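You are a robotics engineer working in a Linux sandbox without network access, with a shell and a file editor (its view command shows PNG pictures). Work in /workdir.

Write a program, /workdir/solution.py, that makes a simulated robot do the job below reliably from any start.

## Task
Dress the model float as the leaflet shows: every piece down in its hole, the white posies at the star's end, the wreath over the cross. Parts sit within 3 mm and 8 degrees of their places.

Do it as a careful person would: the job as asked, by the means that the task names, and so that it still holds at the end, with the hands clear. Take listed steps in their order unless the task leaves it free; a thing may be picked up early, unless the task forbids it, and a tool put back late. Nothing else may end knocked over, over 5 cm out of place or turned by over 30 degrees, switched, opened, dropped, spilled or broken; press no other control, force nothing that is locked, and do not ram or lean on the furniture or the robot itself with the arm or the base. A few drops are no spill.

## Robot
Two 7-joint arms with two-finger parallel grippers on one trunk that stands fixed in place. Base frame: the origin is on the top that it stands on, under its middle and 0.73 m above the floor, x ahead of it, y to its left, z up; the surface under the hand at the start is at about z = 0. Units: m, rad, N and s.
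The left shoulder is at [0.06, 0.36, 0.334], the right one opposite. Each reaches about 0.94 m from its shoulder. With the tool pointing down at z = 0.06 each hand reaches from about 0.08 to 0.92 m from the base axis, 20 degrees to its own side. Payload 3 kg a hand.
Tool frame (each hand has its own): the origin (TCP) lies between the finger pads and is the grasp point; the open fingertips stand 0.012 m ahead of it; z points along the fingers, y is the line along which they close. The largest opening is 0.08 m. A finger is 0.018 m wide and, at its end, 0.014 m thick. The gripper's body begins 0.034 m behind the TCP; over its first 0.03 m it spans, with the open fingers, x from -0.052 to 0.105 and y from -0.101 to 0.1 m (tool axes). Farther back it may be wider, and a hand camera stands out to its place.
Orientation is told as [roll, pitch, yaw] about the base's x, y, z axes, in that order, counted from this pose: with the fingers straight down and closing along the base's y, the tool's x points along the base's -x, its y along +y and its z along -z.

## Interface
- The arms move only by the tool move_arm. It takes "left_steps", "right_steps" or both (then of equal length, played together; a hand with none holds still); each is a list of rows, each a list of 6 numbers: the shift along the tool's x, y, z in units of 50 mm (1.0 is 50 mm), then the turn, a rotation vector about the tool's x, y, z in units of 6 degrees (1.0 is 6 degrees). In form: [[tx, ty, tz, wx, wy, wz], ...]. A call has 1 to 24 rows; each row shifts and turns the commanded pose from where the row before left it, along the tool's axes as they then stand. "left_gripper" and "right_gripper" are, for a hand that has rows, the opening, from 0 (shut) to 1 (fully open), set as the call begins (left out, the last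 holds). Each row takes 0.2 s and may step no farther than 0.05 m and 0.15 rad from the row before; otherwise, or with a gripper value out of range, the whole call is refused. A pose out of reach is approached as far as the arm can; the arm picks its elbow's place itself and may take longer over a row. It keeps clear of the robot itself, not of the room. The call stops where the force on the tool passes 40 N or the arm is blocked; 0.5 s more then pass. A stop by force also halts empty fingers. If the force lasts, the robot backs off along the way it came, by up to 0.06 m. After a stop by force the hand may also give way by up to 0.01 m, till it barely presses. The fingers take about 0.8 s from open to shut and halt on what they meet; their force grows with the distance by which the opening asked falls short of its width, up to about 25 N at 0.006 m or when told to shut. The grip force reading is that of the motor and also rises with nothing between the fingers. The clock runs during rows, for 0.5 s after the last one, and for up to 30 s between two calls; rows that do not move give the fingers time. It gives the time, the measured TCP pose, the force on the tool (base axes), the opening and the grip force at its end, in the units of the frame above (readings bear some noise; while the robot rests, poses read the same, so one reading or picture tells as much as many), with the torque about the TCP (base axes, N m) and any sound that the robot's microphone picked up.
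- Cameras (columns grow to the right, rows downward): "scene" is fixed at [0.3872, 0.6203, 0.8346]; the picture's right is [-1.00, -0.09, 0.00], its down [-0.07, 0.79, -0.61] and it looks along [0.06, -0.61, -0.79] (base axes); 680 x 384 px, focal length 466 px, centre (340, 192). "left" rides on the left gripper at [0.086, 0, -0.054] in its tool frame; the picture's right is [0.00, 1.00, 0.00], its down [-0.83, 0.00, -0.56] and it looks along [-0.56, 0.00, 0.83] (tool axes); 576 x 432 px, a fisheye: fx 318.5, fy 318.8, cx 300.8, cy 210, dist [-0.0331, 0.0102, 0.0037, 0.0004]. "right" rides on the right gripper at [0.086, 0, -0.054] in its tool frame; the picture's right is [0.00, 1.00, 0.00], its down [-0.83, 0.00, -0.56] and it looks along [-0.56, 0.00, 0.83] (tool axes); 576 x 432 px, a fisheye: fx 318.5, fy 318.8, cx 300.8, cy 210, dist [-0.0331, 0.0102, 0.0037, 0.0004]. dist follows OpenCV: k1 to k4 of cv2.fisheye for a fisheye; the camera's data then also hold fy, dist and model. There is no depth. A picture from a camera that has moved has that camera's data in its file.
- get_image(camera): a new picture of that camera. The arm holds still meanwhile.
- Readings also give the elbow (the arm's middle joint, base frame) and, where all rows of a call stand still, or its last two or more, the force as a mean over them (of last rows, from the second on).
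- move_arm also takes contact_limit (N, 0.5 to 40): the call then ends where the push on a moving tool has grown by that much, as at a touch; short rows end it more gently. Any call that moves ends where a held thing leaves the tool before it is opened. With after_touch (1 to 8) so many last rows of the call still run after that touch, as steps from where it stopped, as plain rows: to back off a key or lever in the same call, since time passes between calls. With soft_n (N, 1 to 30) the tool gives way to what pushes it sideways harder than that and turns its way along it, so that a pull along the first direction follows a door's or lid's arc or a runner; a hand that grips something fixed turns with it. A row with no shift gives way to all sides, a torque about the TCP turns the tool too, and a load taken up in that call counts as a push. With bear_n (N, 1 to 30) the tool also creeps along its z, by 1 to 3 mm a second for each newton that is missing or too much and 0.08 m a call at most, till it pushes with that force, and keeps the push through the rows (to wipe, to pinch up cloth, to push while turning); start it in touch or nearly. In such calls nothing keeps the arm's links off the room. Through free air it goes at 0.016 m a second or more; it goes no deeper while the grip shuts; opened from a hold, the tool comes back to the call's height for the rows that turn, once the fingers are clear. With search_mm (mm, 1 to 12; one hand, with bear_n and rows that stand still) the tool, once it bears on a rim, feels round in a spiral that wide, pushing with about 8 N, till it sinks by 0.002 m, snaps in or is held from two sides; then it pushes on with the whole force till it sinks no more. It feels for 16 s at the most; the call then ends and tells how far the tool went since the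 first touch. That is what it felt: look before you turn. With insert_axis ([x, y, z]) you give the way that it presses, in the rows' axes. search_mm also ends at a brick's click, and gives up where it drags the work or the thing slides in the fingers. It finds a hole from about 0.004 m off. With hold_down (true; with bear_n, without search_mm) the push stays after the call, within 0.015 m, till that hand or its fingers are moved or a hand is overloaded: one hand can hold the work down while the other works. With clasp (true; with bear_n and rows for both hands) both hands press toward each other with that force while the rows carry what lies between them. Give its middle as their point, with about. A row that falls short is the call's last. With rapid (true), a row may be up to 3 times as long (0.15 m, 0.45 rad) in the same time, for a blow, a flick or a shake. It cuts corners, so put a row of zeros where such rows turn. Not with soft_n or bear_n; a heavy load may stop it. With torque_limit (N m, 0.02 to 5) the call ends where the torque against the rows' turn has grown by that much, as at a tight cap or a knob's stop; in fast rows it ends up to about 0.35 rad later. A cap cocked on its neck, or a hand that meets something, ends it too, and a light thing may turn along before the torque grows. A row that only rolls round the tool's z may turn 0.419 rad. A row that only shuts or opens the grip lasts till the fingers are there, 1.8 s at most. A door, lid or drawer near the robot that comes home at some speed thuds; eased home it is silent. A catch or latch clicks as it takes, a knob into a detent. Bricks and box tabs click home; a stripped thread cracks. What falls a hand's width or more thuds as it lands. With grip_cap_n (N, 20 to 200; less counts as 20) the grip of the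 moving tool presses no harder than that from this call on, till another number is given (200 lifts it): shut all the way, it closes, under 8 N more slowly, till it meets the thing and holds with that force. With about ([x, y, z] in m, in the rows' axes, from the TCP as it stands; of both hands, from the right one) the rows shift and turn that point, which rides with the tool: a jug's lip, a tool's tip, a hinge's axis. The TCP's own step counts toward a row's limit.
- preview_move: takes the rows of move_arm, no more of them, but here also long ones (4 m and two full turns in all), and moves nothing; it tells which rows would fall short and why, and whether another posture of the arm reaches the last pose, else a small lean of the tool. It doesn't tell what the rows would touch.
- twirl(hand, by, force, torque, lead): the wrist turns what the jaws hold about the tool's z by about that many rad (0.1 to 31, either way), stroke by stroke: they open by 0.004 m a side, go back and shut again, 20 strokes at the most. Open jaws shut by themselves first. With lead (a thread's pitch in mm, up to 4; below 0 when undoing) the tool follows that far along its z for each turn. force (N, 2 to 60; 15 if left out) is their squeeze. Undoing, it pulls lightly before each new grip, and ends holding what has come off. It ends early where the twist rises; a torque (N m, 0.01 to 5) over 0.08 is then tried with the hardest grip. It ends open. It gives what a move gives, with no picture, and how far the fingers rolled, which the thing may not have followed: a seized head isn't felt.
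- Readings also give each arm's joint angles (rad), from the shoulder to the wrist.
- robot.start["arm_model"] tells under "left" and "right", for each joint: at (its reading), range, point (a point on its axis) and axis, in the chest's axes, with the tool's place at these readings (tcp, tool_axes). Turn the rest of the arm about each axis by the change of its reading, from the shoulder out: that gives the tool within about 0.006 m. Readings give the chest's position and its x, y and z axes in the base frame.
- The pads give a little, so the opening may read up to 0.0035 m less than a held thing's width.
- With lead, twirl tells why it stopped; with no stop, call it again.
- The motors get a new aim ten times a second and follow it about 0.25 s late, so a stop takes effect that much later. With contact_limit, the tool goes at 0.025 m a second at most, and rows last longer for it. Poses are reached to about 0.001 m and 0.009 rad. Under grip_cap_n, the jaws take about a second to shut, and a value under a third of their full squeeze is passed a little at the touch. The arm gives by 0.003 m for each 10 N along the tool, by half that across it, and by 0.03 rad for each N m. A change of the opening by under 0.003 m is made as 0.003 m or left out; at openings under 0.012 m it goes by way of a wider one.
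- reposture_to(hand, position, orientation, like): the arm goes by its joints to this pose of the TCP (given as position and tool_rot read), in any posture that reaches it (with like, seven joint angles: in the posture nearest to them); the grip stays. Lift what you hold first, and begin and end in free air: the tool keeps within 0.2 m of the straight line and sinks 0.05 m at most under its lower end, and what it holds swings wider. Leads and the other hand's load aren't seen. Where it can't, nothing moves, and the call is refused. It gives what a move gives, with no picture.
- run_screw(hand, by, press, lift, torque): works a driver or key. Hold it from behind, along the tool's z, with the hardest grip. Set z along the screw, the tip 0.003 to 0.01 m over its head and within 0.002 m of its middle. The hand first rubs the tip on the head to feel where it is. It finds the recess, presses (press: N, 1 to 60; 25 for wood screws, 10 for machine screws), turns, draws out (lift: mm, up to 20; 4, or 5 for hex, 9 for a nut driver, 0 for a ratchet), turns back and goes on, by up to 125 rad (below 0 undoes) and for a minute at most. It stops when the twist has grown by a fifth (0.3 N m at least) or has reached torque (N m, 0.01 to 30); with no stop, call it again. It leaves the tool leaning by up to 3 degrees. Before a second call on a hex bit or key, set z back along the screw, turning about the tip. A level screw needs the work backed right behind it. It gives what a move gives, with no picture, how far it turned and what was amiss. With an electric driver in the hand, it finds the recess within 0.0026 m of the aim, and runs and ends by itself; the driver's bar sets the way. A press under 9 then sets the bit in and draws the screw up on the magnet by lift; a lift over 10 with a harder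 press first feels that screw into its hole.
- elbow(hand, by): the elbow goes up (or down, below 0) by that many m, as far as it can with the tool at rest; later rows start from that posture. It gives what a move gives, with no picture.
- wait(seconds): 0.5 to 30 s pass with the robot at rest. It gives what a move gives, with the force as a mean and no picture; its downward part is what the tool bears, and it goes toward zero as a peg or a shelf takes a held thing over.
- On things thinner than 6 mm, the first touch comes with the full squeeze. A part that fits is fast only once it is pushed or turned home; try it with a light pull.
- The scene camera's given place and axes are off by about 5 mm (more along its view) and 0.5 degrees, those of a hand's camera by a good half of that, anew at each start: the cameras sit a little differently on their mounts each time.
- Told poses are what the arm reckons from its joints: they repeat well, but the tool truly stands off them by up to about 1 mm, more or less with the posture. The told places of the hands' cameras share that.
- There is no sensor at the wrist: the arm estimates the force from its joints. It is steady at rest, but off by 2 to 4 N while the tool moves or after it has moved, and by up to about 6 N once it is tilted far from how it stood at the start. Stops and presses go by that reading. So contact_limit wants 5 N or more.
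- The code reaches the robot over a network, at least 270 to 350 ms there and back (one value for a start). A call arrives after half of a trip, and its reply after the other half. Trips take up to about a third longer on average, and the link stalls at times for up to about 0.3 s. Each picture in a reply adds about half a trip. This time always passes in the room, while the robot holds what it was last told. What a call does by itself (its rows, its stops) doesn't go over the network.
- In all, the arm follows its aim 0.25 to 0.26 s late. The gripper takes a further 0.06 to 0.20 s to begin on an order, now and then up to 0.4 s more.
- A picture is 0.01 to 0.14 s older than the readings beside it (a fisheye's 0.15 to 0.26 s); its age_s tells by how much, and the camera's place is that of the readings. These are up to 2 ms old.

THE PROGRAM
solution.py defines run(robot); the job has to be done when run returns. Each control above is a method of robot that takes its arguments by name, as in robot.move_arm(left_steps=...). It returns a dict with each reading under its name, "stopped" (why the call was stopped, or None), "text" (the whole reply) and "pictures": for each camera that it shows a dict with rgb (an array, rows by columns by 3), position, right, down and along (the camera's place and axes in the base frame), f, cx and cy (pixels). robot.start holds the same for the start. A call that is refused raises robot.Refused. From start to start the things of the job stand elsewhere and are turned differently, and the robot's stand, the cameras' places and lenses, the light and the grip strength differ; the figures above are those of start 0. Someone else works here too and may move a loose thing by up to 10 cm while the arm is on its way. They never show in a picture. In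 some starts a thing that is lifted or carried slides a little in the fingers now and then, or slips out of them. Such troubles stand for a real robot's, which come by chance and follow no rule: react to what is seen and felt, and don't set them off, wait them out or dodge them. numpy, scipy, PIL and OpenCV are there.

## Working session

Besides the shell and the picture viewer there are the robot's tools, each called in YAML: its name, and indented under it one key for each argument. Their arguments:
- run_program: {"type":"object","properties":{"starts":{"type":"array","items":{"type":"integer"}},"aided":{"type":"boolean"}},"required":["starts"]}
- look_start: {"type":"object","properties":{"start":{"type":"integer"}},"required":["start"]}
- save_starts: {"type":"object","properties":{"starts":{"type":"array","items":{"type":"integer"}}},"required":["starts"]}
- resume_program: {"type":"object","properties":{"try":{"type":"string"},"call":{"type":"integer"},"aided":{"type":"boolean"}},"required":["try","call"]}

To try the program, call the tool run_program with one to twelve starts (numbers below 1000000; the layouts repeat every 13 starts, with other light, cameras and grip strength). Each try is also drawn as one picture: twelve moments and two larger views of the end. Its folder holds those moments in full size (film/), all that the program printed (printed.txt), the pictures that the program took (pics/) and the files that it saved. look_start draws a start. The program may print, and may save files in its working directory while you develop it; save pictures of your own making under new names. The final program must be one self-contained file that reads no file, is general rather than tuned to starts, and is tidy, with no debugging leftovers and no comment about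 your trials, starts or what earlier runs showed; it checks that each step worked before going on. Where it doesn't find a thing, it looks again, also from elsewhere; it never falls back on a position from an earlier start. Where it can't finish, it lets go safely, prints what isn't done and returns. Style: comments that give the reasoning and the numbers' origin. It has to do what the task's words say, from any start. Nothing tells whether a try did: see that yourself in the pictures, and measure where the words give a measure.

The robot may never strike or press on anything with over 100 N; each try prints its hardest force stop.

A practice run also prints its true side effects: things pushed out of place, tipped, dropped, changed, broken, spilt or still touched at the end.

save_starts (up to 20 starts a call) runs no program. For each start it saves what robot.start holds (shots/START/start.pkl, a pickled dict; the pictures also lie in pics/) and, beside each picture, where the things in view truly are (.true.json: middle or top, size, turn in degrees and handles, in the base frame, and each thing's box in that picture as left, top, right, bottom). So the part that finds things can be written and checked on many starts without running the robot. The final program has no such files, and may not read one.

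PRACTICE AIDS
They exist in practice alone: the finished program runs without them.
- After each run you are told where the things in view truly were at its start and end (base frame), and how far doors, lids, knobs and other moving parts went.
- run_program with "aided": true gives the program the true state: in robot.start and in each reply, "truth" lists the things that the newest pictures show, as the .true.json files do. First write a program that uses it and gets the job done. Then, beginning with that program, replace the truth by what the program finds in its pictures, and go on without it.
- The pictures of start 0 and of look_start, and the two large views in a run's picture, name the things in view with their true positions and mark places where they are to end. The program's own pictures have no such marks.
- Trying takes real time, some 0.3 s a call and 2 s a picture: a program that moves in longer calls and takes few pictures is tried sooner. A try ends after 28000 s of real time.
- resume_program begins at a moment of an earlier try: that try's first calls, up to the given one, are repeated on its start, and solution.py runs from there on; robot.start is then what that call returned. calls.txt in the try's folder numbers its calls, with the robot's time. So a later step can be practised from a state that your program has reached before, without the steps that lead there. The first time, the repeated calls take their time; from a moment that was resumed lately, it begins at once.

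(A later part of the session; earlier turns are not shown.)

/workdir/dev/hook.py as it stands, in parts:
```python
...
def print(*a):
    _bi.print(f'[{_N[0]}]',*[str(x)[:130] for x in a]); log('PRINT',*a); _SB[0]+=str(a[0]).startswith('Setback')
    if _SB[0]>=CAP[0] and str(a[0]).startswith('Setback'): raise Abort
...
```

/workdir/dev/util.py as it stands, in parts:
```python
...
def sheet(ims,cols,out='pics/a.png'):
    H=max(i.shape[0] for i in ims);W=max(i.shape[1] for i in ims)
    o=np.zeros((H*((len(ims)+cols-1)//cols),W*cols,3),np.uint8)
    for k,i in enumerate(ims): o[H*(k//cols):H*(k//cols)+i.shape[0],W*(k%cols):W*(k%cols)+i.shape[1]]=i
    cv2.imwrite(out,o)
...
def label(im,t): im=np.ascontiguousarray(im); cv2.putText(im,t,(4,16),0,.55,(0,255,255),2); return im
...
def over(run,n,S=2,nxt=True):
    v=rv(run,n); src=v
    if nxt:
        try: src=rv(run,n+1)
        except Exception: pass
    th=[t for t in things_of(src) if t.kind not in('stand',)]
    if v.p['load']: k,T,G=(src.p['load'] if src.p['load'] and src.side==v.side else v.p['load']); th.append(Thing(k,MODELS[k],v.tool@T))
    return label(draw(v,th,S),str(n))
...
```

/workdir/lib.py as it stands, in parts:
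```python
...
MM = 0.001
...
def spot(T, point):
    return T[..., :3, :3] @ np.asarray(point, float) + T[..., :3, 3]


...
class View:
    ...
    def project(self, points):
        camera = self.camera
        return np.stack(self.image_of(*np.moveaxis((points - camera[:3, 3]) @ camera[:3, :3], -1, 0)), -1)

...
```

```bash
cd /workdir && export OMP_NUM_THREADS=1 OPENBLAS_NUM_THREADS=1 && ls runs/017_start23 | grep -v '^v' | head; grep -E "^ *(87[1-7]) " runs/017_start23/calls.txt | cut -c1-200; awk '/^    \[875\]/{p=1} /^    \[88[5-9]\]/{exit} p' runs/017_start23/log.txt | cut -c1-170 | head -20; python - <<'E'
from dev.util import *
ims=[]
for r,n in (('017_start23',221),('017_start23',222),('017_start24',211),('017_start24',212)):
    v=rv(r,n); im=v.rgb[270:410,220:390,::-1]; ims.append(label(cv2.resize(im,None,fx=5,fy=5,interpolation=cv2.INTER_CUBIC),f'{r} {n}'))
sheet(ims,2)
E
```

```text
calls.txt
film
film.png
log.txt
pics
printed.txt
solution.py
871 1343.2 s get_image
872 1350.2 s move_arm
873 1351.8 s move_arm
874 1352.2 s get_image
875 1352.9 s preview_move
876 1353.9 s move_arm
877 1356.2 s reposture_to
    [875] look right v222
      fit seat cross n453 s0.33 w0.27 d[0.  0.4 0. ] r[-0.  -0.  -0.1] 
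PRINT Setback: the cross didn't stay in its place.
> survey
    [877] t1354 r move n1 [433.4  10.5 315.6] q [ 0.4 -0.1  0.4  2.2  0.   1.  -0.2] F [ 1. -1.  1.] w19.6   
    [878] t1356 r repo n0 [ 391.2 -514.9  387.3] q [-0.4 -0.6 -0.   2.5 -0.   1.2 -0.8] F [ 1. -0.  2.] w19.6   
    [879] t1358 l repo n0 [309.7 296.  302.4] q [ 0.2 -0.6  0.1  2.6 -0.   1.5 -0.1] F [ 0. -1.  3.] w35.3   
    [881] t1360 l move n1 grip=1.0 [309.6 295.7 302.7] q [ 0.2 -0.6  0.1  2.6 -0.   1.5 -0.1] F [ 0. -1.  2.] w80.1   
    [882] look left v223
    [883] t1363 l repo n0 [488.1  34.4 302.6] q [0.4 0.2 0.1 1.8 0.4 1.5 0.7] F [ 0. -0.  2.] w80.1   
    [884] look left v224
```

View /workdir/pics/a.png

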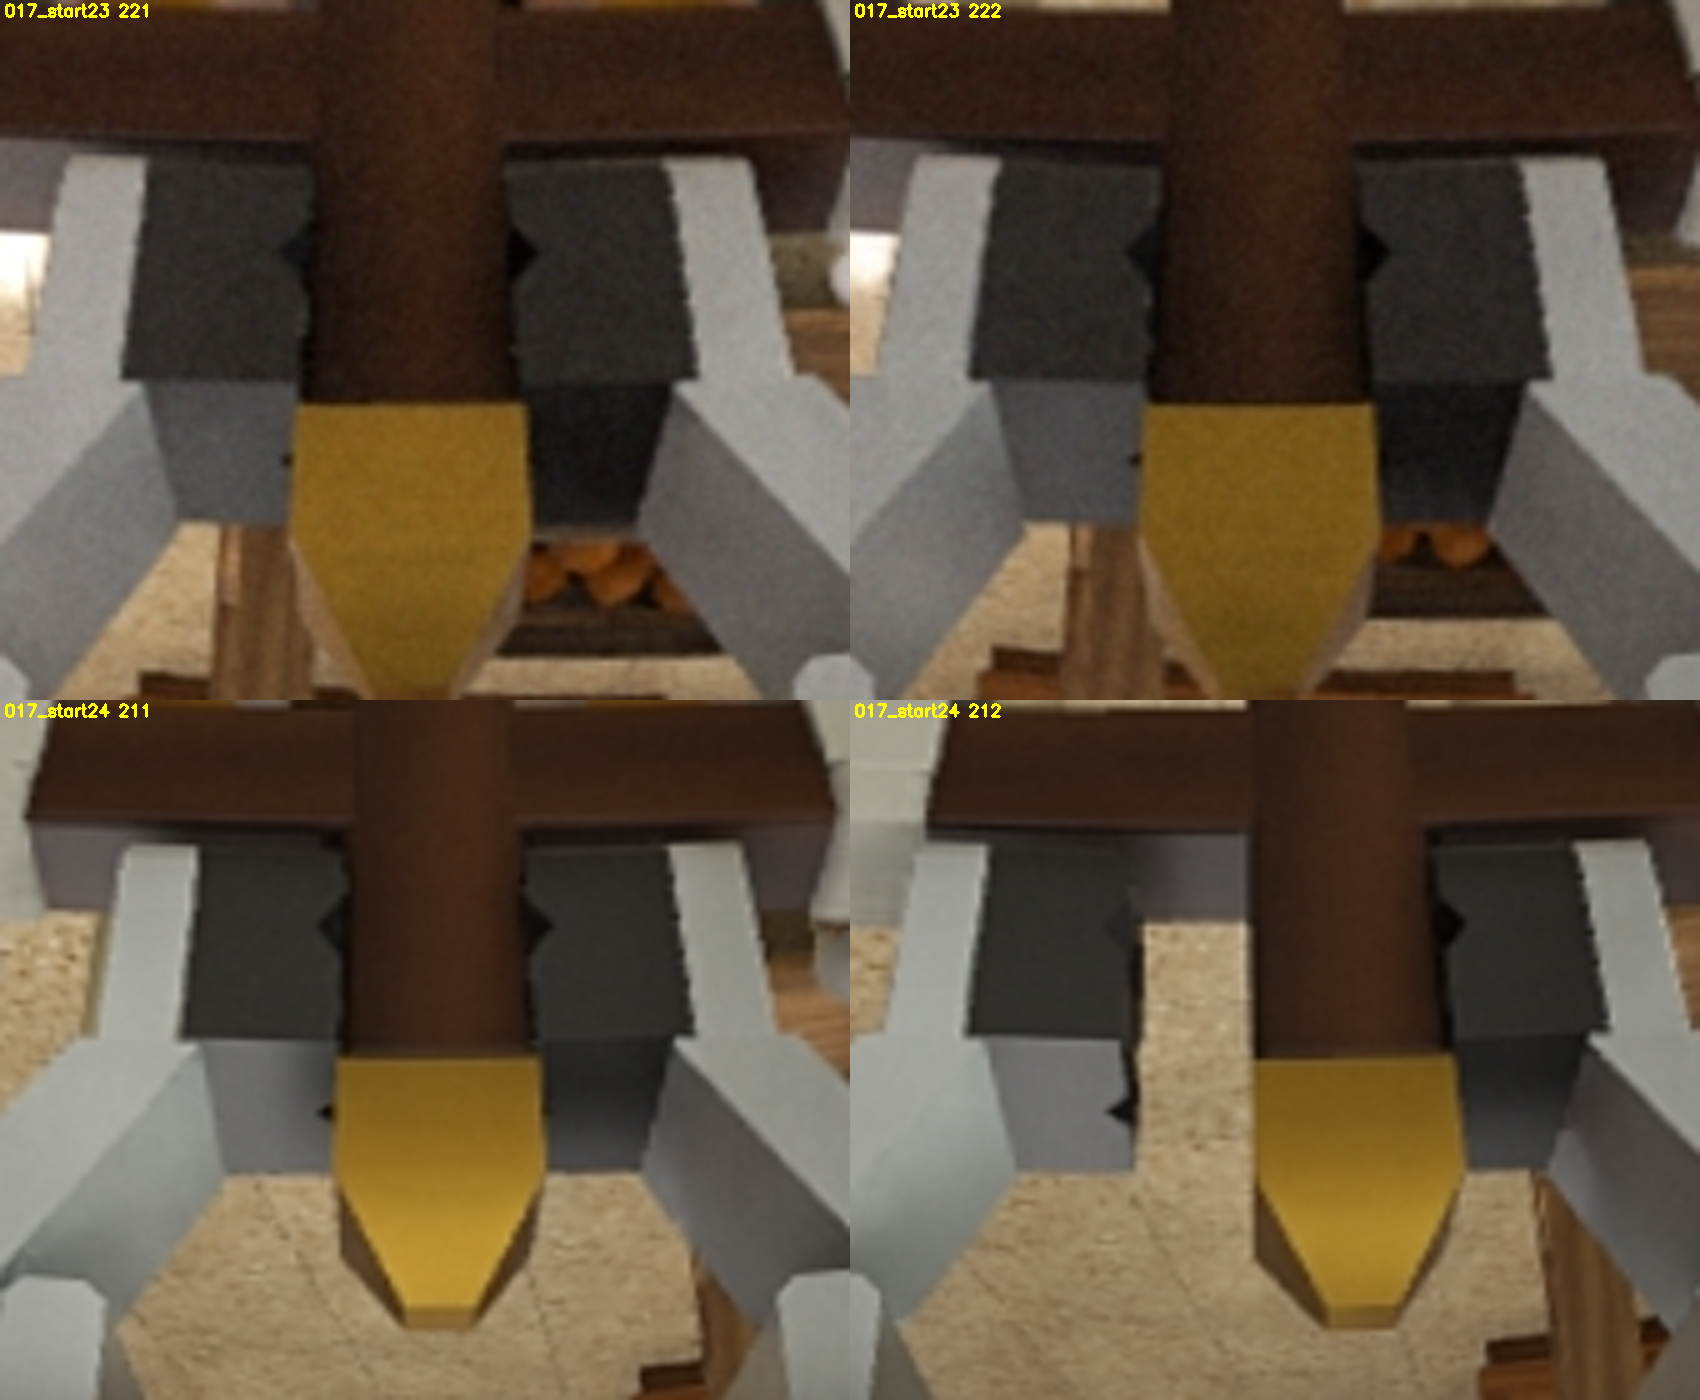

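```bash
cd /workdir && export OMP_NUM_THREADS=1 OPENBLAS_NUM_THREADS=1 && python - <<'E'
from dev.util import *
for r,n in (('017_start23',221),('017_start24',211)):
    v=rv(r,n); w=v.opening/2/MM
    k,T,g=v.p['load']
    f=lambda p:((v.project(spot(v.tool,np.array(p)*MM))+.5-(220,270))*5).round()
    for z in (12,9,2,0,-5,-8): print(r,'pad z',z,f((9,-w,z)),f((9,w,z)),f((-9,-w,z)))
    for z in (92,111,118): print('cross',z,[f(spot(T,np.array((6.5,s*6.5,z))*MM)/MM) for s in (-1,1)])
E
grep -h -A3 "^> take <cross" runs/01[5-7]*/log.txt | grep "^> take" | cut -c1-100; for d in runs/01[5-7]*; do grep -A45 "^> seat .* cross" $d/log.txt | grep -E "grip=0.2|fit seat cross|load cross" | tail -3 | cut -c1-150 | sed "s|^|$d |"; done
```

```text
017_start23 pad z 12 [306. 137.] [502. 137.] [318. 305.]
017_start23 pad z 9 [304. 176.] [504. 176.] [316. 341.]
017_start23 pad z 2 [299. 274.] [509. 274.] [312. 430.]
017_start23 pad z 0 [297. 303.] [511. 304.] [311. 457.]
017_start23 pad z -5 [293. 380.] [515. 381.] [309. 525.]
017_start23 pad z -8 [291. 429.] [517. 429.] [307. 568.]
cross 92 [array([300., 142.]), array([309., 264.])]
cross 111 [array([285., 407.]), array([298., 511.])]
cross 118 [array([279., 520.]), array([294., 613.])]
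017_start24 pad z 12 [344. 118.] [525. 117.] [350. 272.]
017_start24 pad z 9 [342. 152.] [527. 152.] [349. 304.]
017_start24 pad z 2 [340. 238.] [533. 237.] [347. 384.]
017_start24 pad z 0 [339. 264.] [535. 262.] [347. 407.]
017_start24 pad z -5 [337. 330.] [540. 329.] [345. 468.]
017_start24 pad z -8 [336. 372.] [542. 371.] [344. 505.]
cross 92 [array([337., 127.]), array([343., 237.])]
cross 111 [array([329., 360.]), array([336., 458.])]
cross 118 [array([326., 459.]), array([334., 549.])]
> take <cross [ 533. -254.   76.] right head106 m9.0 tilt0 op20 sk0 ptilt0> 
> take <cross [ 527. -256.   76.] right head106 m9.0 tilt0 op20 sk0 ptilt0> 
> take <cross [ 528. -272.   76.] right head106 m9.0 tilt0 op20 sk0 ptilt0> 
> take <cross [ 529. -256.   76.] right head106 m9.0 tilt0 op20 sk0 ptilt0> 
> take <cross [ 529. -258.   76.] right head106 m9.0 tilt0 op20 sk0 ptilt0> 
> take <cross [ 529. -257.   76.] right head106 m9.0 tilt0 op20 sk0 ptilt0> 
> take <cross [ 528. -257.   76.] right head106 m9.0 tilt0 op20 sk0 ptilt0> 
> take <cross [452. -84. 125.] left head100 m3.0 tilt43 op21 sk1 ptilt68> 
> take <cross [ 537. -261.   76.] right head106 m9.0 tilt0 op20 sk0 ptilt0> 
runs/016_start0       load cross [  0.5   0.2 105.6] [-0. -0. -1.] s0.59
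runs/016_start0     [295] t451 r move n1 grip=0.25 [448.3 -22.8 241.2] q [ 0.4  0.   0.3  2.3  0.   0.8 -0.1] F [1. 0. 0.] w19.9   
runs/016_start0       fit seat cross n458 s0.37 w0.29 d[1.8 1.5 0. ] r[-0.   0.   0.6] true-err [3.3 3.1 8. ]
runs/016_start3       load cross [  5.    0.9 104.9] [-0.04 -0.   -1.  ] s0.67
runs/016_start3     [243] t407 r move n1 grip=0.25 [449.8  29.7 240.1] q [ 0.5  0.1  0.3  2.2 -0.1  0.8  0.3] F [-1. -3. -0.] w20.1   
runs/016_start3       fit seat cross n472 s0.41 w0.19 d[2.  0.9 0. ] r[-0.   0.   1.2] true-err [0.3 0.4 8. ]
runs/016_start7       load cross [ -0.5   1.1 106.8] [ 0. -0. -1.] s0.62
runs/016_start7     [231] t385 r move n1 grip=0.25 [419.4  41.3 242.3] q [ 0.6  0.1  0.2  2.2 -0.   0.8  0.1] F [ 1. -1.  2.] w20.1   
runs/016_start7       fit seat cross n423 s0.39 w0.30 d[-0.2 -0.5 -0. ] r[-0.  -0.  -2.6] true-err [-1.9  0.2  8. ]
runs/017_start14       load cross [  0.1  -0.1 106.6] [ 0.  0. -1.] s0.60
runs/017_start14     [874] t1350 r move n1 grip=0.25 [407.1  -5.2 235.5] q [ 0.7 -0.   0.1  2.4  0.   0.8  0. ] F [-1.  2.  0.] w20.0   
runs/017_start14       fit seat cross n441 s0.57 w0.54 d[-0.3  0.6 -0. ] r[ 0.  -0.   0.6] true-err [ 0.9  0.1 -0. ]
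runs/017_start19       load cross [ -1.1   0.1 106. ] [ 0.  0. -1.] s0.61
runs/017_start19     [802] t1215 r move n1 grip=0.25 [429.4  17.6 234.8] q [ 0.6  0.1  0.2  2.2 -0.   0.8 -0. ] F [ 2. -2.  1.] w20.1   
runs/017_start19       fit seat cross n452 s0.60 w0.57 d[-0.4 -0.9 -0. ] r[ 0.  -0.  -0.1] true-err [ 0.2  0.6 -0. ]
runs/017_start21       load cross [ -0.7  -0.1 105.5] [ 0. -0. -1.] s0.61
runs/017_start21     [1053] t1705 r move n1 grip=0.25 [421.3  -4.5 234.4] q [ 0.6  0.   0.2  2.3 -0.   0.8  0.1] F [ 1.  2. -1.] w20.1   
runs/017_start21       fit seat cross n435 s0.57 w0.57 d[ 0.3  0.  -0. ] r[ 0.  -0.   0.5] true-err [ 1.1  0.  -0. ]
runs/017_start23       load cross [67.7 -0.  73.1] [-0.71  0.   -0.7 ] s0.78
runs/017_start23     [988] t1530 l move n1 grip=0.25 [435.5   7.9 228.9] q [ 0.6  0.5  0.2  1.6  0.   1.8 -3. ] F [-2. -1.  2.] w19.9   
runs/017_start23       fit seat cross n302 s0.69 w0.69 d[-0.1  0.4  0. ] r[-0.  0. -0.] true-err [-0.1  0.4 -0. ]
runs/017_start24       load cross [ -0.2  -0.1 105.6] [-0.  0. -1.] s0.66
runs/017_start24     [779] t1312 r move n1 grip=0.25 [412.7 -17.1 234.4] q [ 0.6 -0.   0.1  2.4  0.   0.8  0.2] F [ 1. -0.  1.] w19.8   
runs/017_start24       fit seat cross n444 s0.27 w0.23 d[-1.5  2.4 -0. ] r[-0. -0. -0.] 
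```

```bash
cd /workdir && export OMP_NUM_THREADS=1 OPENBLAS_NUM_THREADS=1 && sed -n 690,735p runs/017_start24/log.txt | cut -c1-170; python - <<'E'
from dev.util import *
ims=[]
for n in (107,108,109,110):
    v=rv('017_start24',n)
    for t in v.p['truth'] or []:
        if 'white' in t['name'] or 'float' in t['name']: print(n,{k:t[k] for k in t if k not in('box','size')})
    im=over('017_start24',n,4); ims.append(label(im[900:1600,800:1600],str(n)))
sheet(ims,2)
E
```

```text
      fit confirm board n64 s0.84 w0.81 d[-0.4 -0.   0. ] r[ 0. -0.  0.] 
      fit measure lantern n287 s0.66 w0.66 d[-0.   0.1  0. ] r[-0.   0.  -1.1] 
      fit measure wreath n111 s0.68 w0.69 d[0.4 0.  0. ] r[ 0.  -0.  -3.8] true-err [-0.1  0.3 -0. ]
      fit measure lantern n272 s0.67 w0.64 d[-0.1  0.2  0. ] r[-0.   0.  -0.3] 
      fit measure pink posy n339 s0.70 w0.69 d[-0.5  0.2  0. ] r[ 0.  -0.  -0.7] true-err [-0.6 -0.3 -0.5]
      fit measure white posy n173 s0.70 w0.70 d[-0.1  0.6 -0. ] r[ 0.   0.  -0.9] true-err [-0.5  0.4 -0.8]
    [380] t656 r move n4 cont=6 [259.2 265.2  65. ] q [ 1.1  0.7  0.2  1.8 -0.2  0.7 -0.7] F [0. 0. 1.] w35.7   
    [381] t658 r move n1 grip=0.0 [259.2 265.1  64.9] q [ 1.1  0.7  0.2  1.8 -0.2  0.7 -0.7] F [1. 0. 2.] w27.9   
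    [382] t660 r move n6 [258.8 265.2  95.6] q [ 1.1  0.6  0.1  1.8 -0.1  0.7 -0.7] F [0. 0. 2.] w27.9   
    [383] look right v105
      fit find_load white posy n211 s0.70 w0.70 d[0.  0.3 0. ] r[-0.1 -0.1  0.1] true-err [-0.2  0.7 -1. ]
      load white posy [-0.4 -0.2 44.9] [-0.  0. -1.] s0.70
> seat right white posy@[ 83. -46.] 
    [385] t663 r move n2 [258.9 264.6 155.4] q [ 1.1  0.5  0.2  1.8 -0.1  0.8 -0.7] F [0. 0. 3.] w27.9   
    [386] t666 r repo n0 [ 546.8 -150.9  317. ] q [ 0.4 -0.   0.   2.1 -0.1  1.  -0.7] F [0. 1. 2.] w27.9   
    [387] t668 r repo n0 [ 391.2 -514.9  387.6] q [-0.4 -0.6 -0.   2.5 -0.   1.3 -0.8] F [-0.  0.  2.] w27.9   
    [388] t670 l repo n0 [391.6 514.9 387.4] q [-0.4 -0.6 -0.   2.5 -0.   1.2 -0.8] F [ 1. -1.  1.] w25.2   
    [389] t674 r repo n0 [403.9  56.8 217.9] q [ 0.8  0.2  0.1  2.1 -0.1  0.9 -0.6] F [ 1. -0.  3.] w27.6   
    [390] look right v106
      fit find_load white posy n207 s0.66 w0.63 d[ 1.   0.2 -0. ] r[-0.  -0.1  0.1] true-err [-1.   1.1 -0.6]
      load white posy [-0.4 -1.1 44.9] [-0.  0. -1.] s0.66
      fit confirm float n260 s0.88 w0.86 d[-0.2  0.5 -0. ] r[0.  0.  0.1] true-err [-0.   0.6  0. ]
      fit confirm board n60 s0.87 w0.82 d[-0.9  0.9  0. ] r[0.  0.  0.1] 
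      fit confirm board n12 s0.86 w0.91 d[0.1 0.1 0. ] r[ 0.   0.  -0.2] 
    [392] t677 r move n5 [403.2  77.2 176.7] q [ 0.7  0.2  0.2  2.2 -0.1  0.7 -0.6] F [ 0. -1.  2.] w27.6   
    [393] look right v107
      fit find_load white posy n211 s0.62 w0.59 d[0.9 0.4 0. ] r[-0.  -0.1  0.1] true-err [-0.9  0.6 -0.9]
      load white posy [-0.5 -1.  44.9] [-0.  0. -1.] s0.62
      fit confirm float n239 s0.81 w0.78 d[ 0.1 -0.8 -0. ] r[-0.  0.  0.] true-err [ 0.  -0.2  0. ]
      fit confirm board n45 s0.92 w0.89 d[ 0.5 -0.7 -0. ] r[-0. -0.  0.] 
    [395] t682 r move n3 cont=6 [403.1  76.4 141. ] q [ 0.7  0.3  0.2  2.2 -0.1  0.6 -0.6] F [ 1. -1.  2.] w27.6   
    [396] look right v108
      fit find_load white posy n206 s0.60 w0.57 d[1.  0.6 0. ] r[-0.  -0.1  0.1] true-err [ 0.   0.2 -0.6]
      load white posy [-0.7 -1.1 44.9] [-0.  0. -1.] s0.60
      fit confirm float n240 s0.67 w0.62 d[ 0.3  0.3 -0. ] r[0.  0.  0.1] true-err [0.3 0.1 0. ]
      fit confirm board n21 s0.93 w0.95 d[1.8 2.8 0. ] r[ 0.  -0.   0.2] 
    [398] t685 r move n6 cont=6 [403.2  77.2 136.1] q [ 0.8  0.3  0.2  2.2 -0.1  0.6 -0.6] F [-1. -2.  3.] w27.6 stopped in row 5 (right hand): TOUCH  
    [399] t704 r move n3 bear=8 sear=4 [403.1  82.  119.5] q [ 0.7  0.4  0.2  2.2 -0.1  0.6 -0.6] F [-0. -2. 12.] w27.9  ] 
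    [400] look right v109
      fit find_load white posy n162 s0.34 w0.30 d[0.2 3.6 0. ] r[ 0.  -0.  -0.1] true-err [-0.8  5.7 -7.1]
      load white posy [ 3.2 -1.  37.4] [-0.03  0.01 -1.  ] s0.64
    [401] t707 r move n1 grip=0.45 [403.2  81.9 119.4] q [ 0.7  0.4  0.2  2.2 -0.1  0.6 -0.6] F [ 1. -1.  3.] w36.0   
    [402] t709 r move n4 [401.9  82.  165.8] q [ 0.7  0.3  0.2  2.2 -0.1  0.7 -0.6] F [ 0. -0.  0.] w36.0   
    [403] look right v110
      fit seat white posy n191 s0.22 w0.26 d[-2.5  1.3  0. ] r[-0.  -0.   0.8] true-err [ 2.8 11.9 -3.7]
PRINT Setback: the white posy didn't stay in its place.
107 {'name': 'model float', 'centre': [0.413, -0.017, 0.054], 'yaw': 124.0, 'tilt': 0, 'foot_top_z': [0.0, 0.108]}
107 {'name': 'white posy', 'centre': [0.498, -0.06, 0.104], 'yaw': 148.0, 'tilt': 0, 'foot_top_z': [0.068, 0.14]}
107 {'name': 'white posy', 'centre': [0.405, 0.077, 0.156], 'yaw': 107.0, 'tilt': 4, 'foot_top_z': [0.118, 0.193]}
108 {'name': 'model float', 'centre': [0.413, -0.017, 0.054], 'yaw': 124.0, 'tilt': 0, 'foot_top_z': [0.0, 0.108]}
108 {'name': 'white posy', 'centre': [0.498, -0.06, 0.104], 'yaw': 148.0, 'tilt': 0, 'foot_top_z': [0.068, 0.14]}
108 {'name': 'white posy', 'centre': [0.404, 0.077, 0.12], 'yaw': 107.0, 'tilt': 4, 'foot_top_z': [0.083, 0.157]}
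109 {'name': 'model float', 'centre': [0.413, -0.017, 0.054], 'yaw': 124.0, 'tilt': 0, 'foot_top_z': [0.0, 0.108]}
109 {'name': 'white posy', 'centre': [0.498, -0.06, 0.104], 'yaw': 148.0, 'tilt': 0, 'foot_top_z': [0.068, 0.14]}
109 {'name': 'white posy', 'centre': [0.404, 0.08, 0.105], 'yaw': 105.0, 'tilt': 6, 'foot_top_z': [0.068, 0.142]}
110 {'name': 'model float', 'centre': [0.413, -0.017, 0.054], 'yaw': 124.0, 'tilt': 0, 'foot_top_z': [0.0, 0.108]}
110 {'name': 'white posy', 'centre': [0.498, -0.06, 0.104], 'yaw': 148.0, 'tilt': 0, 'foot_top_z': [0.068, 0.14]}
110 {'name': 'white posy', 'centre': [0.399, 0.067, 0.107], 'yaw': -150.0, 'tilt': 47, 'foot_top_z': [0.068, 0.145]}
```

View /workdir/pics/a.png

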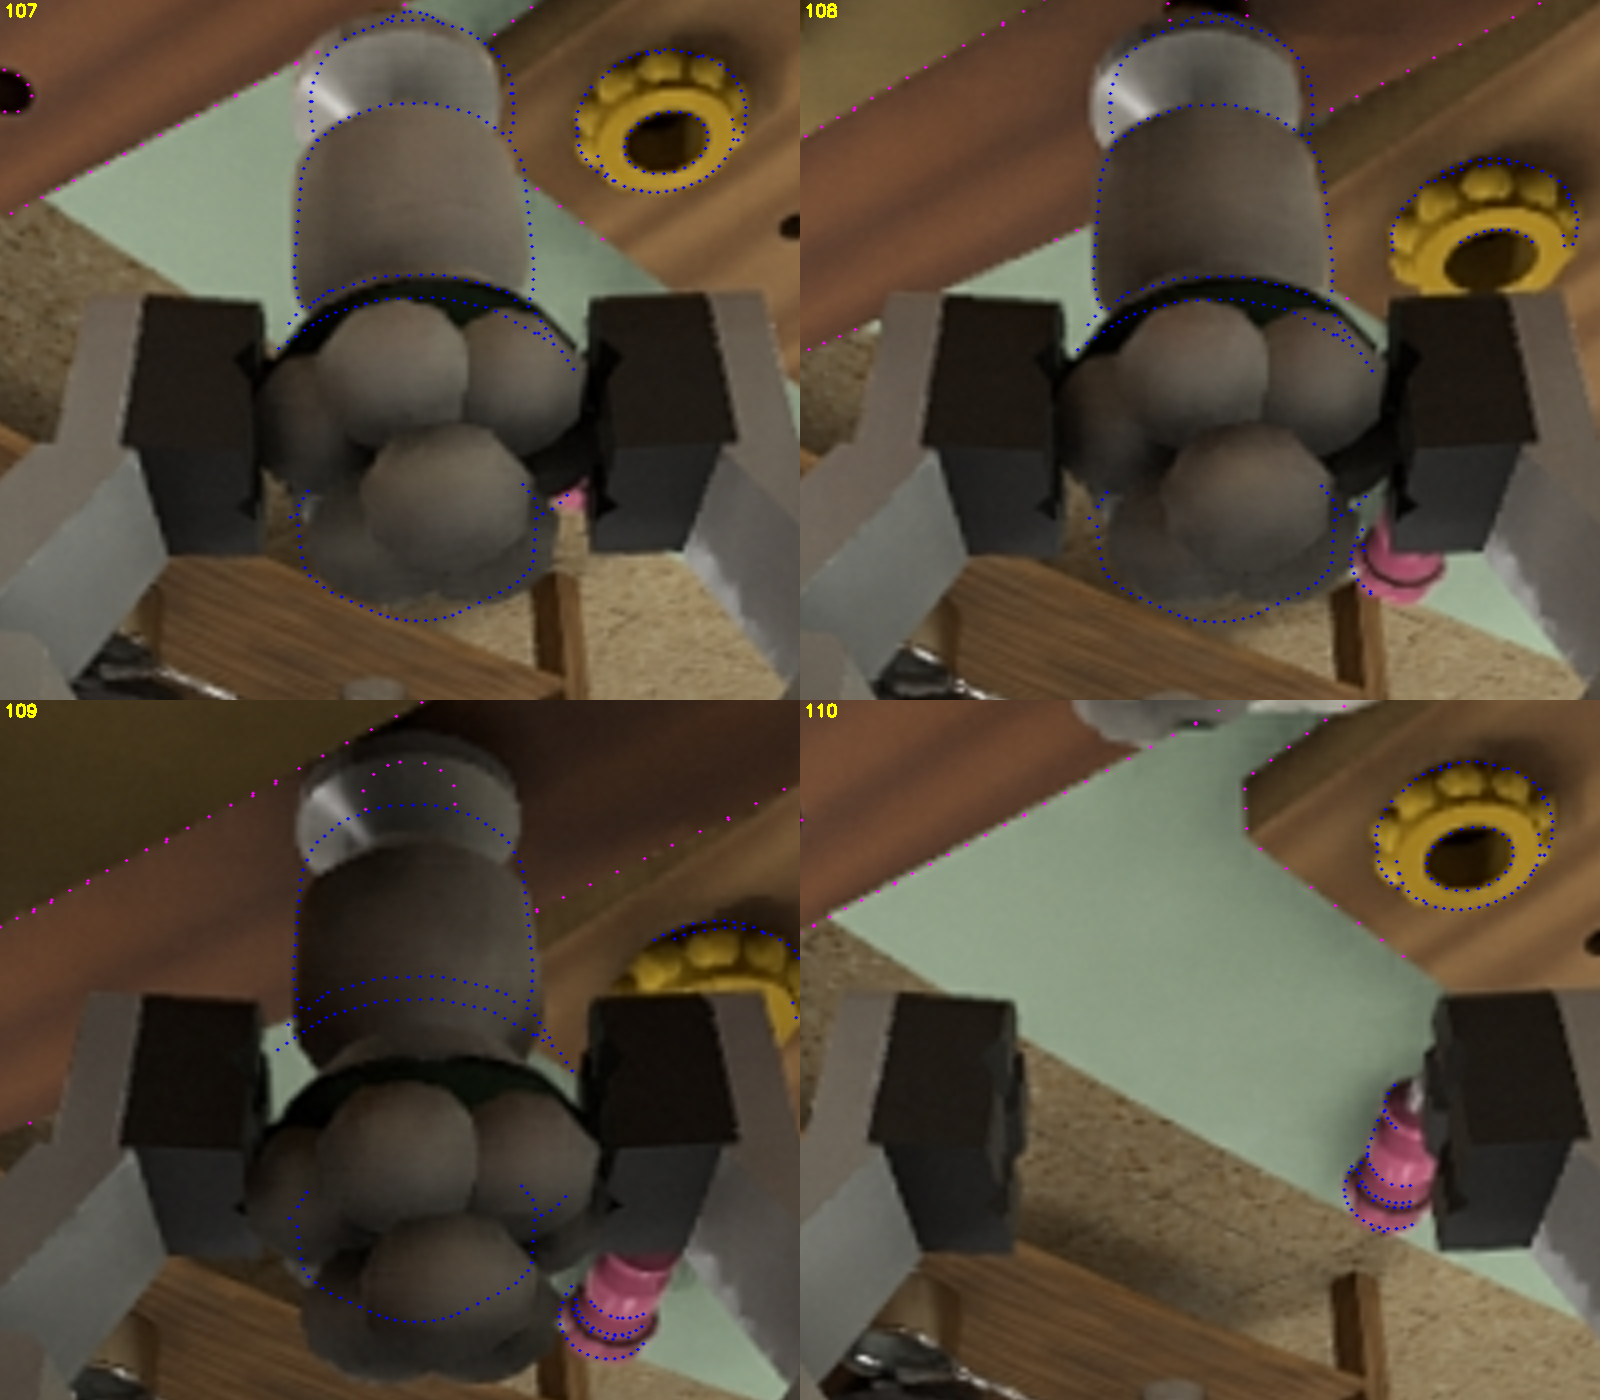

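```bash
cd /workdir && awk '/^> take <knocker/{p=1} p{print; n++} n>135{exit}' runs/017_start24/log.txt | grep -vE "fit confirm|repo n0" | cut -c1-175
```

```text
> take <knocker [709. -35.   9.] right foot-2 m6.0 tilt10 op49 sk0 ptilt97> 
    [82] t152 r move n1 grip=1.0 [699.8 -38.2 123.1] q [ 0.4  0.8  0.   1.3 -0.   1.1  0.1] F [2. 2. 3.] w80.1   
    [83] look right v027
      fit measure white posy n150 s0.78 w0.77 d[ 0.4 -0.8 -0. ] r[-0.  -0.   0.5] true-err [ 0.4 -0.  -0.7]
      fit measure pink posy n148 s0.68 w0.70 d[-0.1 -0.6 -0. ] r[-0.  -0.   0.1] true-err [-0.   0.1 -0.7]
      fit measure knocker n124 s0.72 w0.69 d[ 0.2 -0.6 -0. ] r[ 0. -0.  1.] true-err [-0.3  0.5 -0.5]
  chose <knocker [709. -35.   9.] right foot-2 m4.5 tilt9 op49 sk1 ptilt97> 1.8s
    [85] t157 r move n4 grip=0.61 [706.  -37.7  69.6] q [ 0.4  1.   0.   1.2 -0.   1.1  0.1] F [0. 1. 0.] w48.9   
    [86] look right v028
      fit measure white posy n311 s0.75 w0.71 d[0.1 0.1 0. ] r[-0.   0.   0.2] true-err [ 0.3 -0.3 -0.7]
      fit measure pink posy n363 s0.70 w0.68 d[0.  0.1 0. ] r[-0. -0.  1.] true-err [-0.1 -0.1 -0.7]
      fit measure knocker n163 s0.64 w0.64 d[-0.4 -0.5 -0. ] r[ 0.  -0.  -0.2] true-err [-0.8  0.  -0.5]
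    [88] t162 r move n4 cont=6 [701.4 -37.7  14.4] q [ 0.4  1.1  0.   1.2 -0.   1.   0.1] F [0. 0. 3.] w48.9   
    [89] t164 r move n1 grip=0.0 [701.4 -37.7  14.5] q [ 0.4  1.1  0.   1.2 -0.   1.   0.1] F [0. 0. 4.] w41.7   
    [90] t166 r move n6 [701.1 -37.7  44.4] q [ 0.4  1.   0.   1.2 -0.   1.   0.1] F [1. 2. 1.] w41.7   
    [91] look right v029
      fit find_load knocker n167 s0.66 w0.66 d[ 1.3  0.3 -0.2] r[-0.  -0.2 -0.7] true-err [-0.1  0.3  0.3]
      load knocker [-1.2 -0.1  5. ] [-1.   -0.01 -0.02] s0.66
> hand_over right  
    [93] t169 r move n4 [701.6 -38.2 183.8] q [ 0.4  0.8  0.   1.2 -0.   1.3  0.1] F [2. 1. 2.] w41.7   
    [95] look right v030
      fit find_load knocker n171 s0.73 w0.73 d[ 0.2 -0.2 -1. ] r[-0.3  0.1 -0.1] true-err [ 0.4 -0.   0.2]
      load knocker [ 1.2 -0.1  5.1] [-1.   -0.01 -0.02] s0.73
    [98] t180 l move n1 grip=0.24 [408.6 -10.9 380.6] q [ 0.7 -0.2  0.2  2.3 -0.1  0.9 -0.9] F [ 1.  0. -0.] w18.9   
    [99] look left v031
      fit hand_over knocker n122 s0.75 w0.74 d[-0.2 -2.  -1.6] r[-3.6 -0.5  0. ] true-err [ 0.3 -2.  -1.4]
    [101] t184 l move n3 cont=6 [419.9 -13.2 323.6] q [ 0.7 -0.2  0.1  2.4 -0.1  0.7 -0.9] F [-1. -0.  1.] w18.9   
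    [102] look left v032
      fit hand_over knocker n267 s0.75 w0.62 d[-0.2 -1.3 -0.3] r[-4.9 -0.6  0.1] true-err [ 0.3 -1.4 -0.2]
    [104] t188 l move n2 cont=6 [427.1 -18.3 292.5] q [ 0.7 -0.1  0.1  2.4 -0.1  0.6 -0.9] F [-0. -0.  0.] w18.9   
    [105] t189 l move n1 grip=0.0 [426.8 -18.3 292.7] q [ 0.7 -0.1  0.1  2.4 -0.1  0.6 -0.9] F [-1. -0.  0.] w12.0   
    [106] t191 r move n1 grip=0.66 [435.5 -24.  272.7] q [ 0.2  0.6  0.3  1.6  0.6  2.  -2.2] F [-4.  2.  2.] w53.7   
    [107] t193 r move n5 [511.2 -40.4 291.3] q [ 0.1  0.8  0.3  1.3  0.6  2.2 -2.1] F [-5.  0.  2.] w53.7   
    [108] look left v033
      fit find_load knocker n99 s0.73 w0.67 d[ 0.1 -0.2  0.1] r[-0.  -0.   0.1] true-err [-0.  -1.6 -0.2]
      load knocker [-3.8  0.2 23.3] [ 0.2  -0.   -0.98] s0.73
> seat left knocker@[   0. -127.] 
    [111] look left v034
      fit find_load knocker n99 s0.72 w0.68 d[ 0.2  0.  -0. ] r[-0.   0.1 -0.3] true-err [ 0.9 -0.3 -0.4]
      load knocker [-3.7  0.2 23.3] [ 0.2   0.   -0.98] s0.72
    [113] t202 l move n4 [519.1  53.3 148.1] q [ 0.6  0.4  0.1  2.1 -0.1  0.9 -0.3] F [0. 0. 1.] w12.0   
    [114] look left v035
      fit find_load knocker n98 s0.63 w0.57 d[ 0.2 -0.  -0. ] r[-0.1  0.1 -0.3] true-err [ 1.6 -0.8 -0.5]
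      load knocker [-3.8  0.2 23.3] [ 0.2   0.   -0.98] s0.63
    [116] t206 l move n3 cont=6 [519.   53.6 120. ] q [ 0.6  0.4  0.1  2.1 -0.1  0.9 -0.3] F [ 2. -1.  2.] w12.0   
    [117] look left v036
      fit find_load knocker n87 s0.48 w0.52 d[ 1.8 -2.2 -0.5] r[-0.1  0.2 -1. ] true-err [ 3.1 -2.6 -1.1]
      load knocker [-6.5  0.2 23.3] [ 0.21  0.   -0.98] s0.48
    [119] t210 l move n6 cont=6 [518.   55.6 114.6] q [ 0.6  0.4  0.1  2.1 -0.1  0.9 -0.3] F [ 2. -1.  1.] w12.0 stopped in row 5 (left hand): TOUCH  
    [120] t225 l move n3 bear=8 sear=4 [520.5  51.4 103.8] q [ 0.5  0.4  0.1  2.1 -0.1  0.8 -0.3] F [2. 0. 3.] w12.0 stopped in row 3 (left hand): it sank and bears again, or 
    [121] look left v037
      fit find_load knocker n94 s0.33 w0.41 d[ 0.5 -0.6 -0.1] r[-0.1  0.1 -0.6] true-err [ 1.4 -1.3 -2.9]
      load knocker [-4.7  0.2 18.9] [ 0.3   0.01 -0.95] s0.44
    [122] t228 l move n6 [520.1  51.6 135.5] q [ 0.5  0.4  0.1  2.1 -0.1  0.9 -0.3] F [ 0. -0. -1.] w12.0   
PRINT Setback: the knocker doesn't go into its place.
> seat left knocker@[   0. -127.] 
    [124] t230 l move n4 [513.4  62.9 194.1] q [ 0.5  0.2  0.1  2.1 -0.1  0.9 -0.3] F [ 2. -1.  1.] w12.0   
    [125] look left v038
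      fit find_load knocker n100 s0.62 w0.53 d[-0.1 -0.   0. ] r[-0.1  0.1 -0.2] true-err [ 1.9 -1.5  2.7]
      load knocker [-0.8 -0.1 18.2] [ 0.24  0.01 -0.97] s0.73
    [127] t234 l move n4 [520.2  51.2 142.6] q [ 0.5  0.4  0.1  2.  -0.1  1.  -0.2] F [3. 0. 1.] w12.0   
    [128] look left v039
      fit find_load knocker n135 s0.54 w0.57 d[0.  0.4 0.1] r[ 0.1 -0.1  0.7] true-err [0.2 0.6 3.8]
      load knocker [-0.5  0.1 18.2] [ 0.24  0.01 -0.97] s0.54
    [130] t238 l move n3 cont=6 [520.2  51.2 113.9] q [ 0.5  0.4  0.1  2.  -0.2  0.9 -0.2] F [ 2. -0.  1.] w12.0   
    [131] look left v040
      fit find_load knocker n117 s0.44 w0.47 d[0.2 0.1 0. ] r[ 0.1 -0.1  0.5] true-err [0.5 0.4 3.1]
      load knocker [-5.  0. 19.] [ 0.3   0.01 -0.95] s0.58
    [133] t241 l move n6 cont=6 [519.4  53.3 111.5] q [ 0.6  0.5  0.1  2.  -0.2  1.  -0.2] F [-0. -1. -1.] w12.0 stopped in row 5 (left hand): TOUCH  
    [134] t257 l move n3 bear=8 sear=4 [522.   47.9 104.4] q [ 0.6  0.5  0.1  2.  -0.2  1.  -0.2] F [0. 1. 3.] w12.0 stopped in row 3 (left hand): it sank and bears again, or 
    [135] look left v041
      fit find_load knocker n92 s0.41 w0.42 d[ 1.  -1.2 -0.4] r[ 0.  -0.1  0.1] true-err [ 2.8 -3.3 -1.6]
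      load knocker [-6.6  0.2 18.9] [ 0.3   0.01 -0.95] s0.41
    [136] t260 l move n6 [522.   47.5 136. ] q [ 0.6  0.4  0.1  2.  -0.2  1.  -0.2] F [0. 1. 1.] w12.0   
PRINT Setback: the knocker doesn't go into its place.
> seat left knocker@[   0. -127.] 
    [138] t263 l move n6 [512.3  63.2 194.4] q [ 0.5  0.2  0.1  2.1 -0.1  0.9 -0.3] F [ 1. -1. -0.] w12.0   
    [139] look left v042
      fit find_load knocker n106 s0.58 w0.45 d[-1.   1.4  0.3] r[ 0.1 -0.   0.4] true-err [ 1. -1.  0.]
      load knocker [-1.  -0.  17.1] [ 0.22  0.01 -0.97] s0.77
    [141] t267 l move n4 [519.6  52.1 141.5] q [ 0.5  0.4  0.1  2.  -0.1  0.9 -0.2] F [ 0. -1.  2.] w12.0   
    [142] look left v043
      fit find_load knocker n137 s0.58 w0.60 d[0.1 0.4 0.1] r[ 0.2 -0.2  1.3] true-err [ 0.2 -0.1  1.7]
      load knocker [-0.7  0.4 17.1] [ 0.22  0.   -0.97] s0.58
    [144] t271 l move n3 cont=6 [520.6  52.7 112.7] q [ 0.5  0.4  0.1  2.  -0.1  0.9 -0.2] F [ 0. -0.  2.] w12.0   
    [145] look left v044
      fit find_load knocker n125 s0.48 w0.51 d[0.1 0.1 0. ] r[ 0.  -0.   0.2] true-err [1.1 0.  1.8]
      load knocker [-7.3 -0.1 18.3] [ 0.32  0.01 -0.95] s0.60
    [147] t274 l move n7 cont=6 [517.7  55.  110.5] q [ 0.5  0.5  0.1  2.  -0.2  1.  -0.2] F [1. 0. 1.] w12.0 stopped in row 6 (left hand): TOUCH  
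    [148] t292 l move n3 bear=8 sear=4 [521.8  51.  107. ] q [ 0.5  0.5  0.1  2.  -0.2  1.  -0.2] F [ 2. -6.  6.] w12.0  ] 
    [149] look left v045
      fit find_load knocker n89 s0.32 w0.37 d[ 0.  -0.3 -0.1] r[ 0.2 -0.2  1.1] true-err [ 3.6 -5.3 -3.7]
      load knocker [-9.8 -1.6 17.7] [ 0.64  0.07 -0.76] s0.56
    [150] t295 l move n6 [520.9  53.8 135.2] q [ 0.5  0.4  0.1  2.  -0.2  1.1 -0.2] F [ 1. -0. -1.] w12.0   
PRINT Setback: the knocker doesn't go into its place.
> seat left knocker@[   0. -127.] 
    [152] t297 l move n2 [521.3  54.  195.4] q [ 0.5  0.3  0.1  1.9 -0.1  1.2 -0.2] F [ 0. -1.  1.] w12.0   
    [154] look left v046
      fit find_load knocker n101 s0.44 w0.41 d[-0.2  0.4 -0.1] r[ 0.  -0.1 -0.3] true-err [-4.4  5.1 -3.1]
      load knocker [ 0.6 -0.8 16.2] [ 0.12  0.05 -0.99] s0.64
```

```bash
cd /workdir && export OMP_NUM_THREADS=1 OPENBLAS_NUM_THREADS=1 && python - <<'E'
from dev.util import *
ims=[]
for n in (28,32,33,35,36,37):
    v=rv('017_start24',n)
    for t in v.p['truth'] or []:
        if 'knocker' in t['name']: print(n,{k:t[k] for k in t if k not in('box',)})
    im=over('017_start24',n,4); o=(1050,850) if n>32 else (850,850)
    raw=cv2.resize(v.rgb[:,:,::-1],None,fx=4,fy=4,interpolation=cv2.INTER_CUBIC)
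    ims.append(label(im[o[0]:o[0]+550,o[1]:o[1]+650],str(n)))
sheet(ims,3)
E
```

```text
28 {'name': 'brass knocker', 'centre': [0.709, -0.036, 0.009], 'size': [0.042, 0.018, 0.041], 'yaw': 112.0, 'tilt': 97, 'foot_top_z': [-0.003, 0.02]}
32 {'name': 'brass knocker', 'centre': [0.429, -0.021, 0.278], 'size': [0.042, 0.018, 0.041], 'yaw': -105.0, 'tilt': 19, 'foot_top_z': [0.252, 0.305]}
33 {'name': 'brass knocker', 'centre': [0.43, -0.021, 0.278], 'size': [0.042, 0.018, 0.041], 'yaw': -105.0, 'tilt': 19, 'foot_top_z': [0.252, 0.304]}
35 {'name': 'brass knocker', 'centre': [0.517, 0.055, 0.133], 'size': [0.042, 0.018, 0.041], 'yaw': -55.0, 'tilt': 4, 'foot_top_z': [0.111, 0.155]}
36 {'name': 'brass knocker', 'centre': [0.517, 0.055, 0.105], 'size': [0.042, 0.018, 0.041], 'yaw': -55.0, 'tilt': 4, 'foot_top_z': [0.083, 0.127]}
37 {'name': 'brass knocker', 'centre': [0.519, 0.053, 0.091], 'size': [0.042, 0.018, 0.041], 'yaw': -55.0, 'tilt': 6, 'foot_top_z': [0.068, 0.113]}
```

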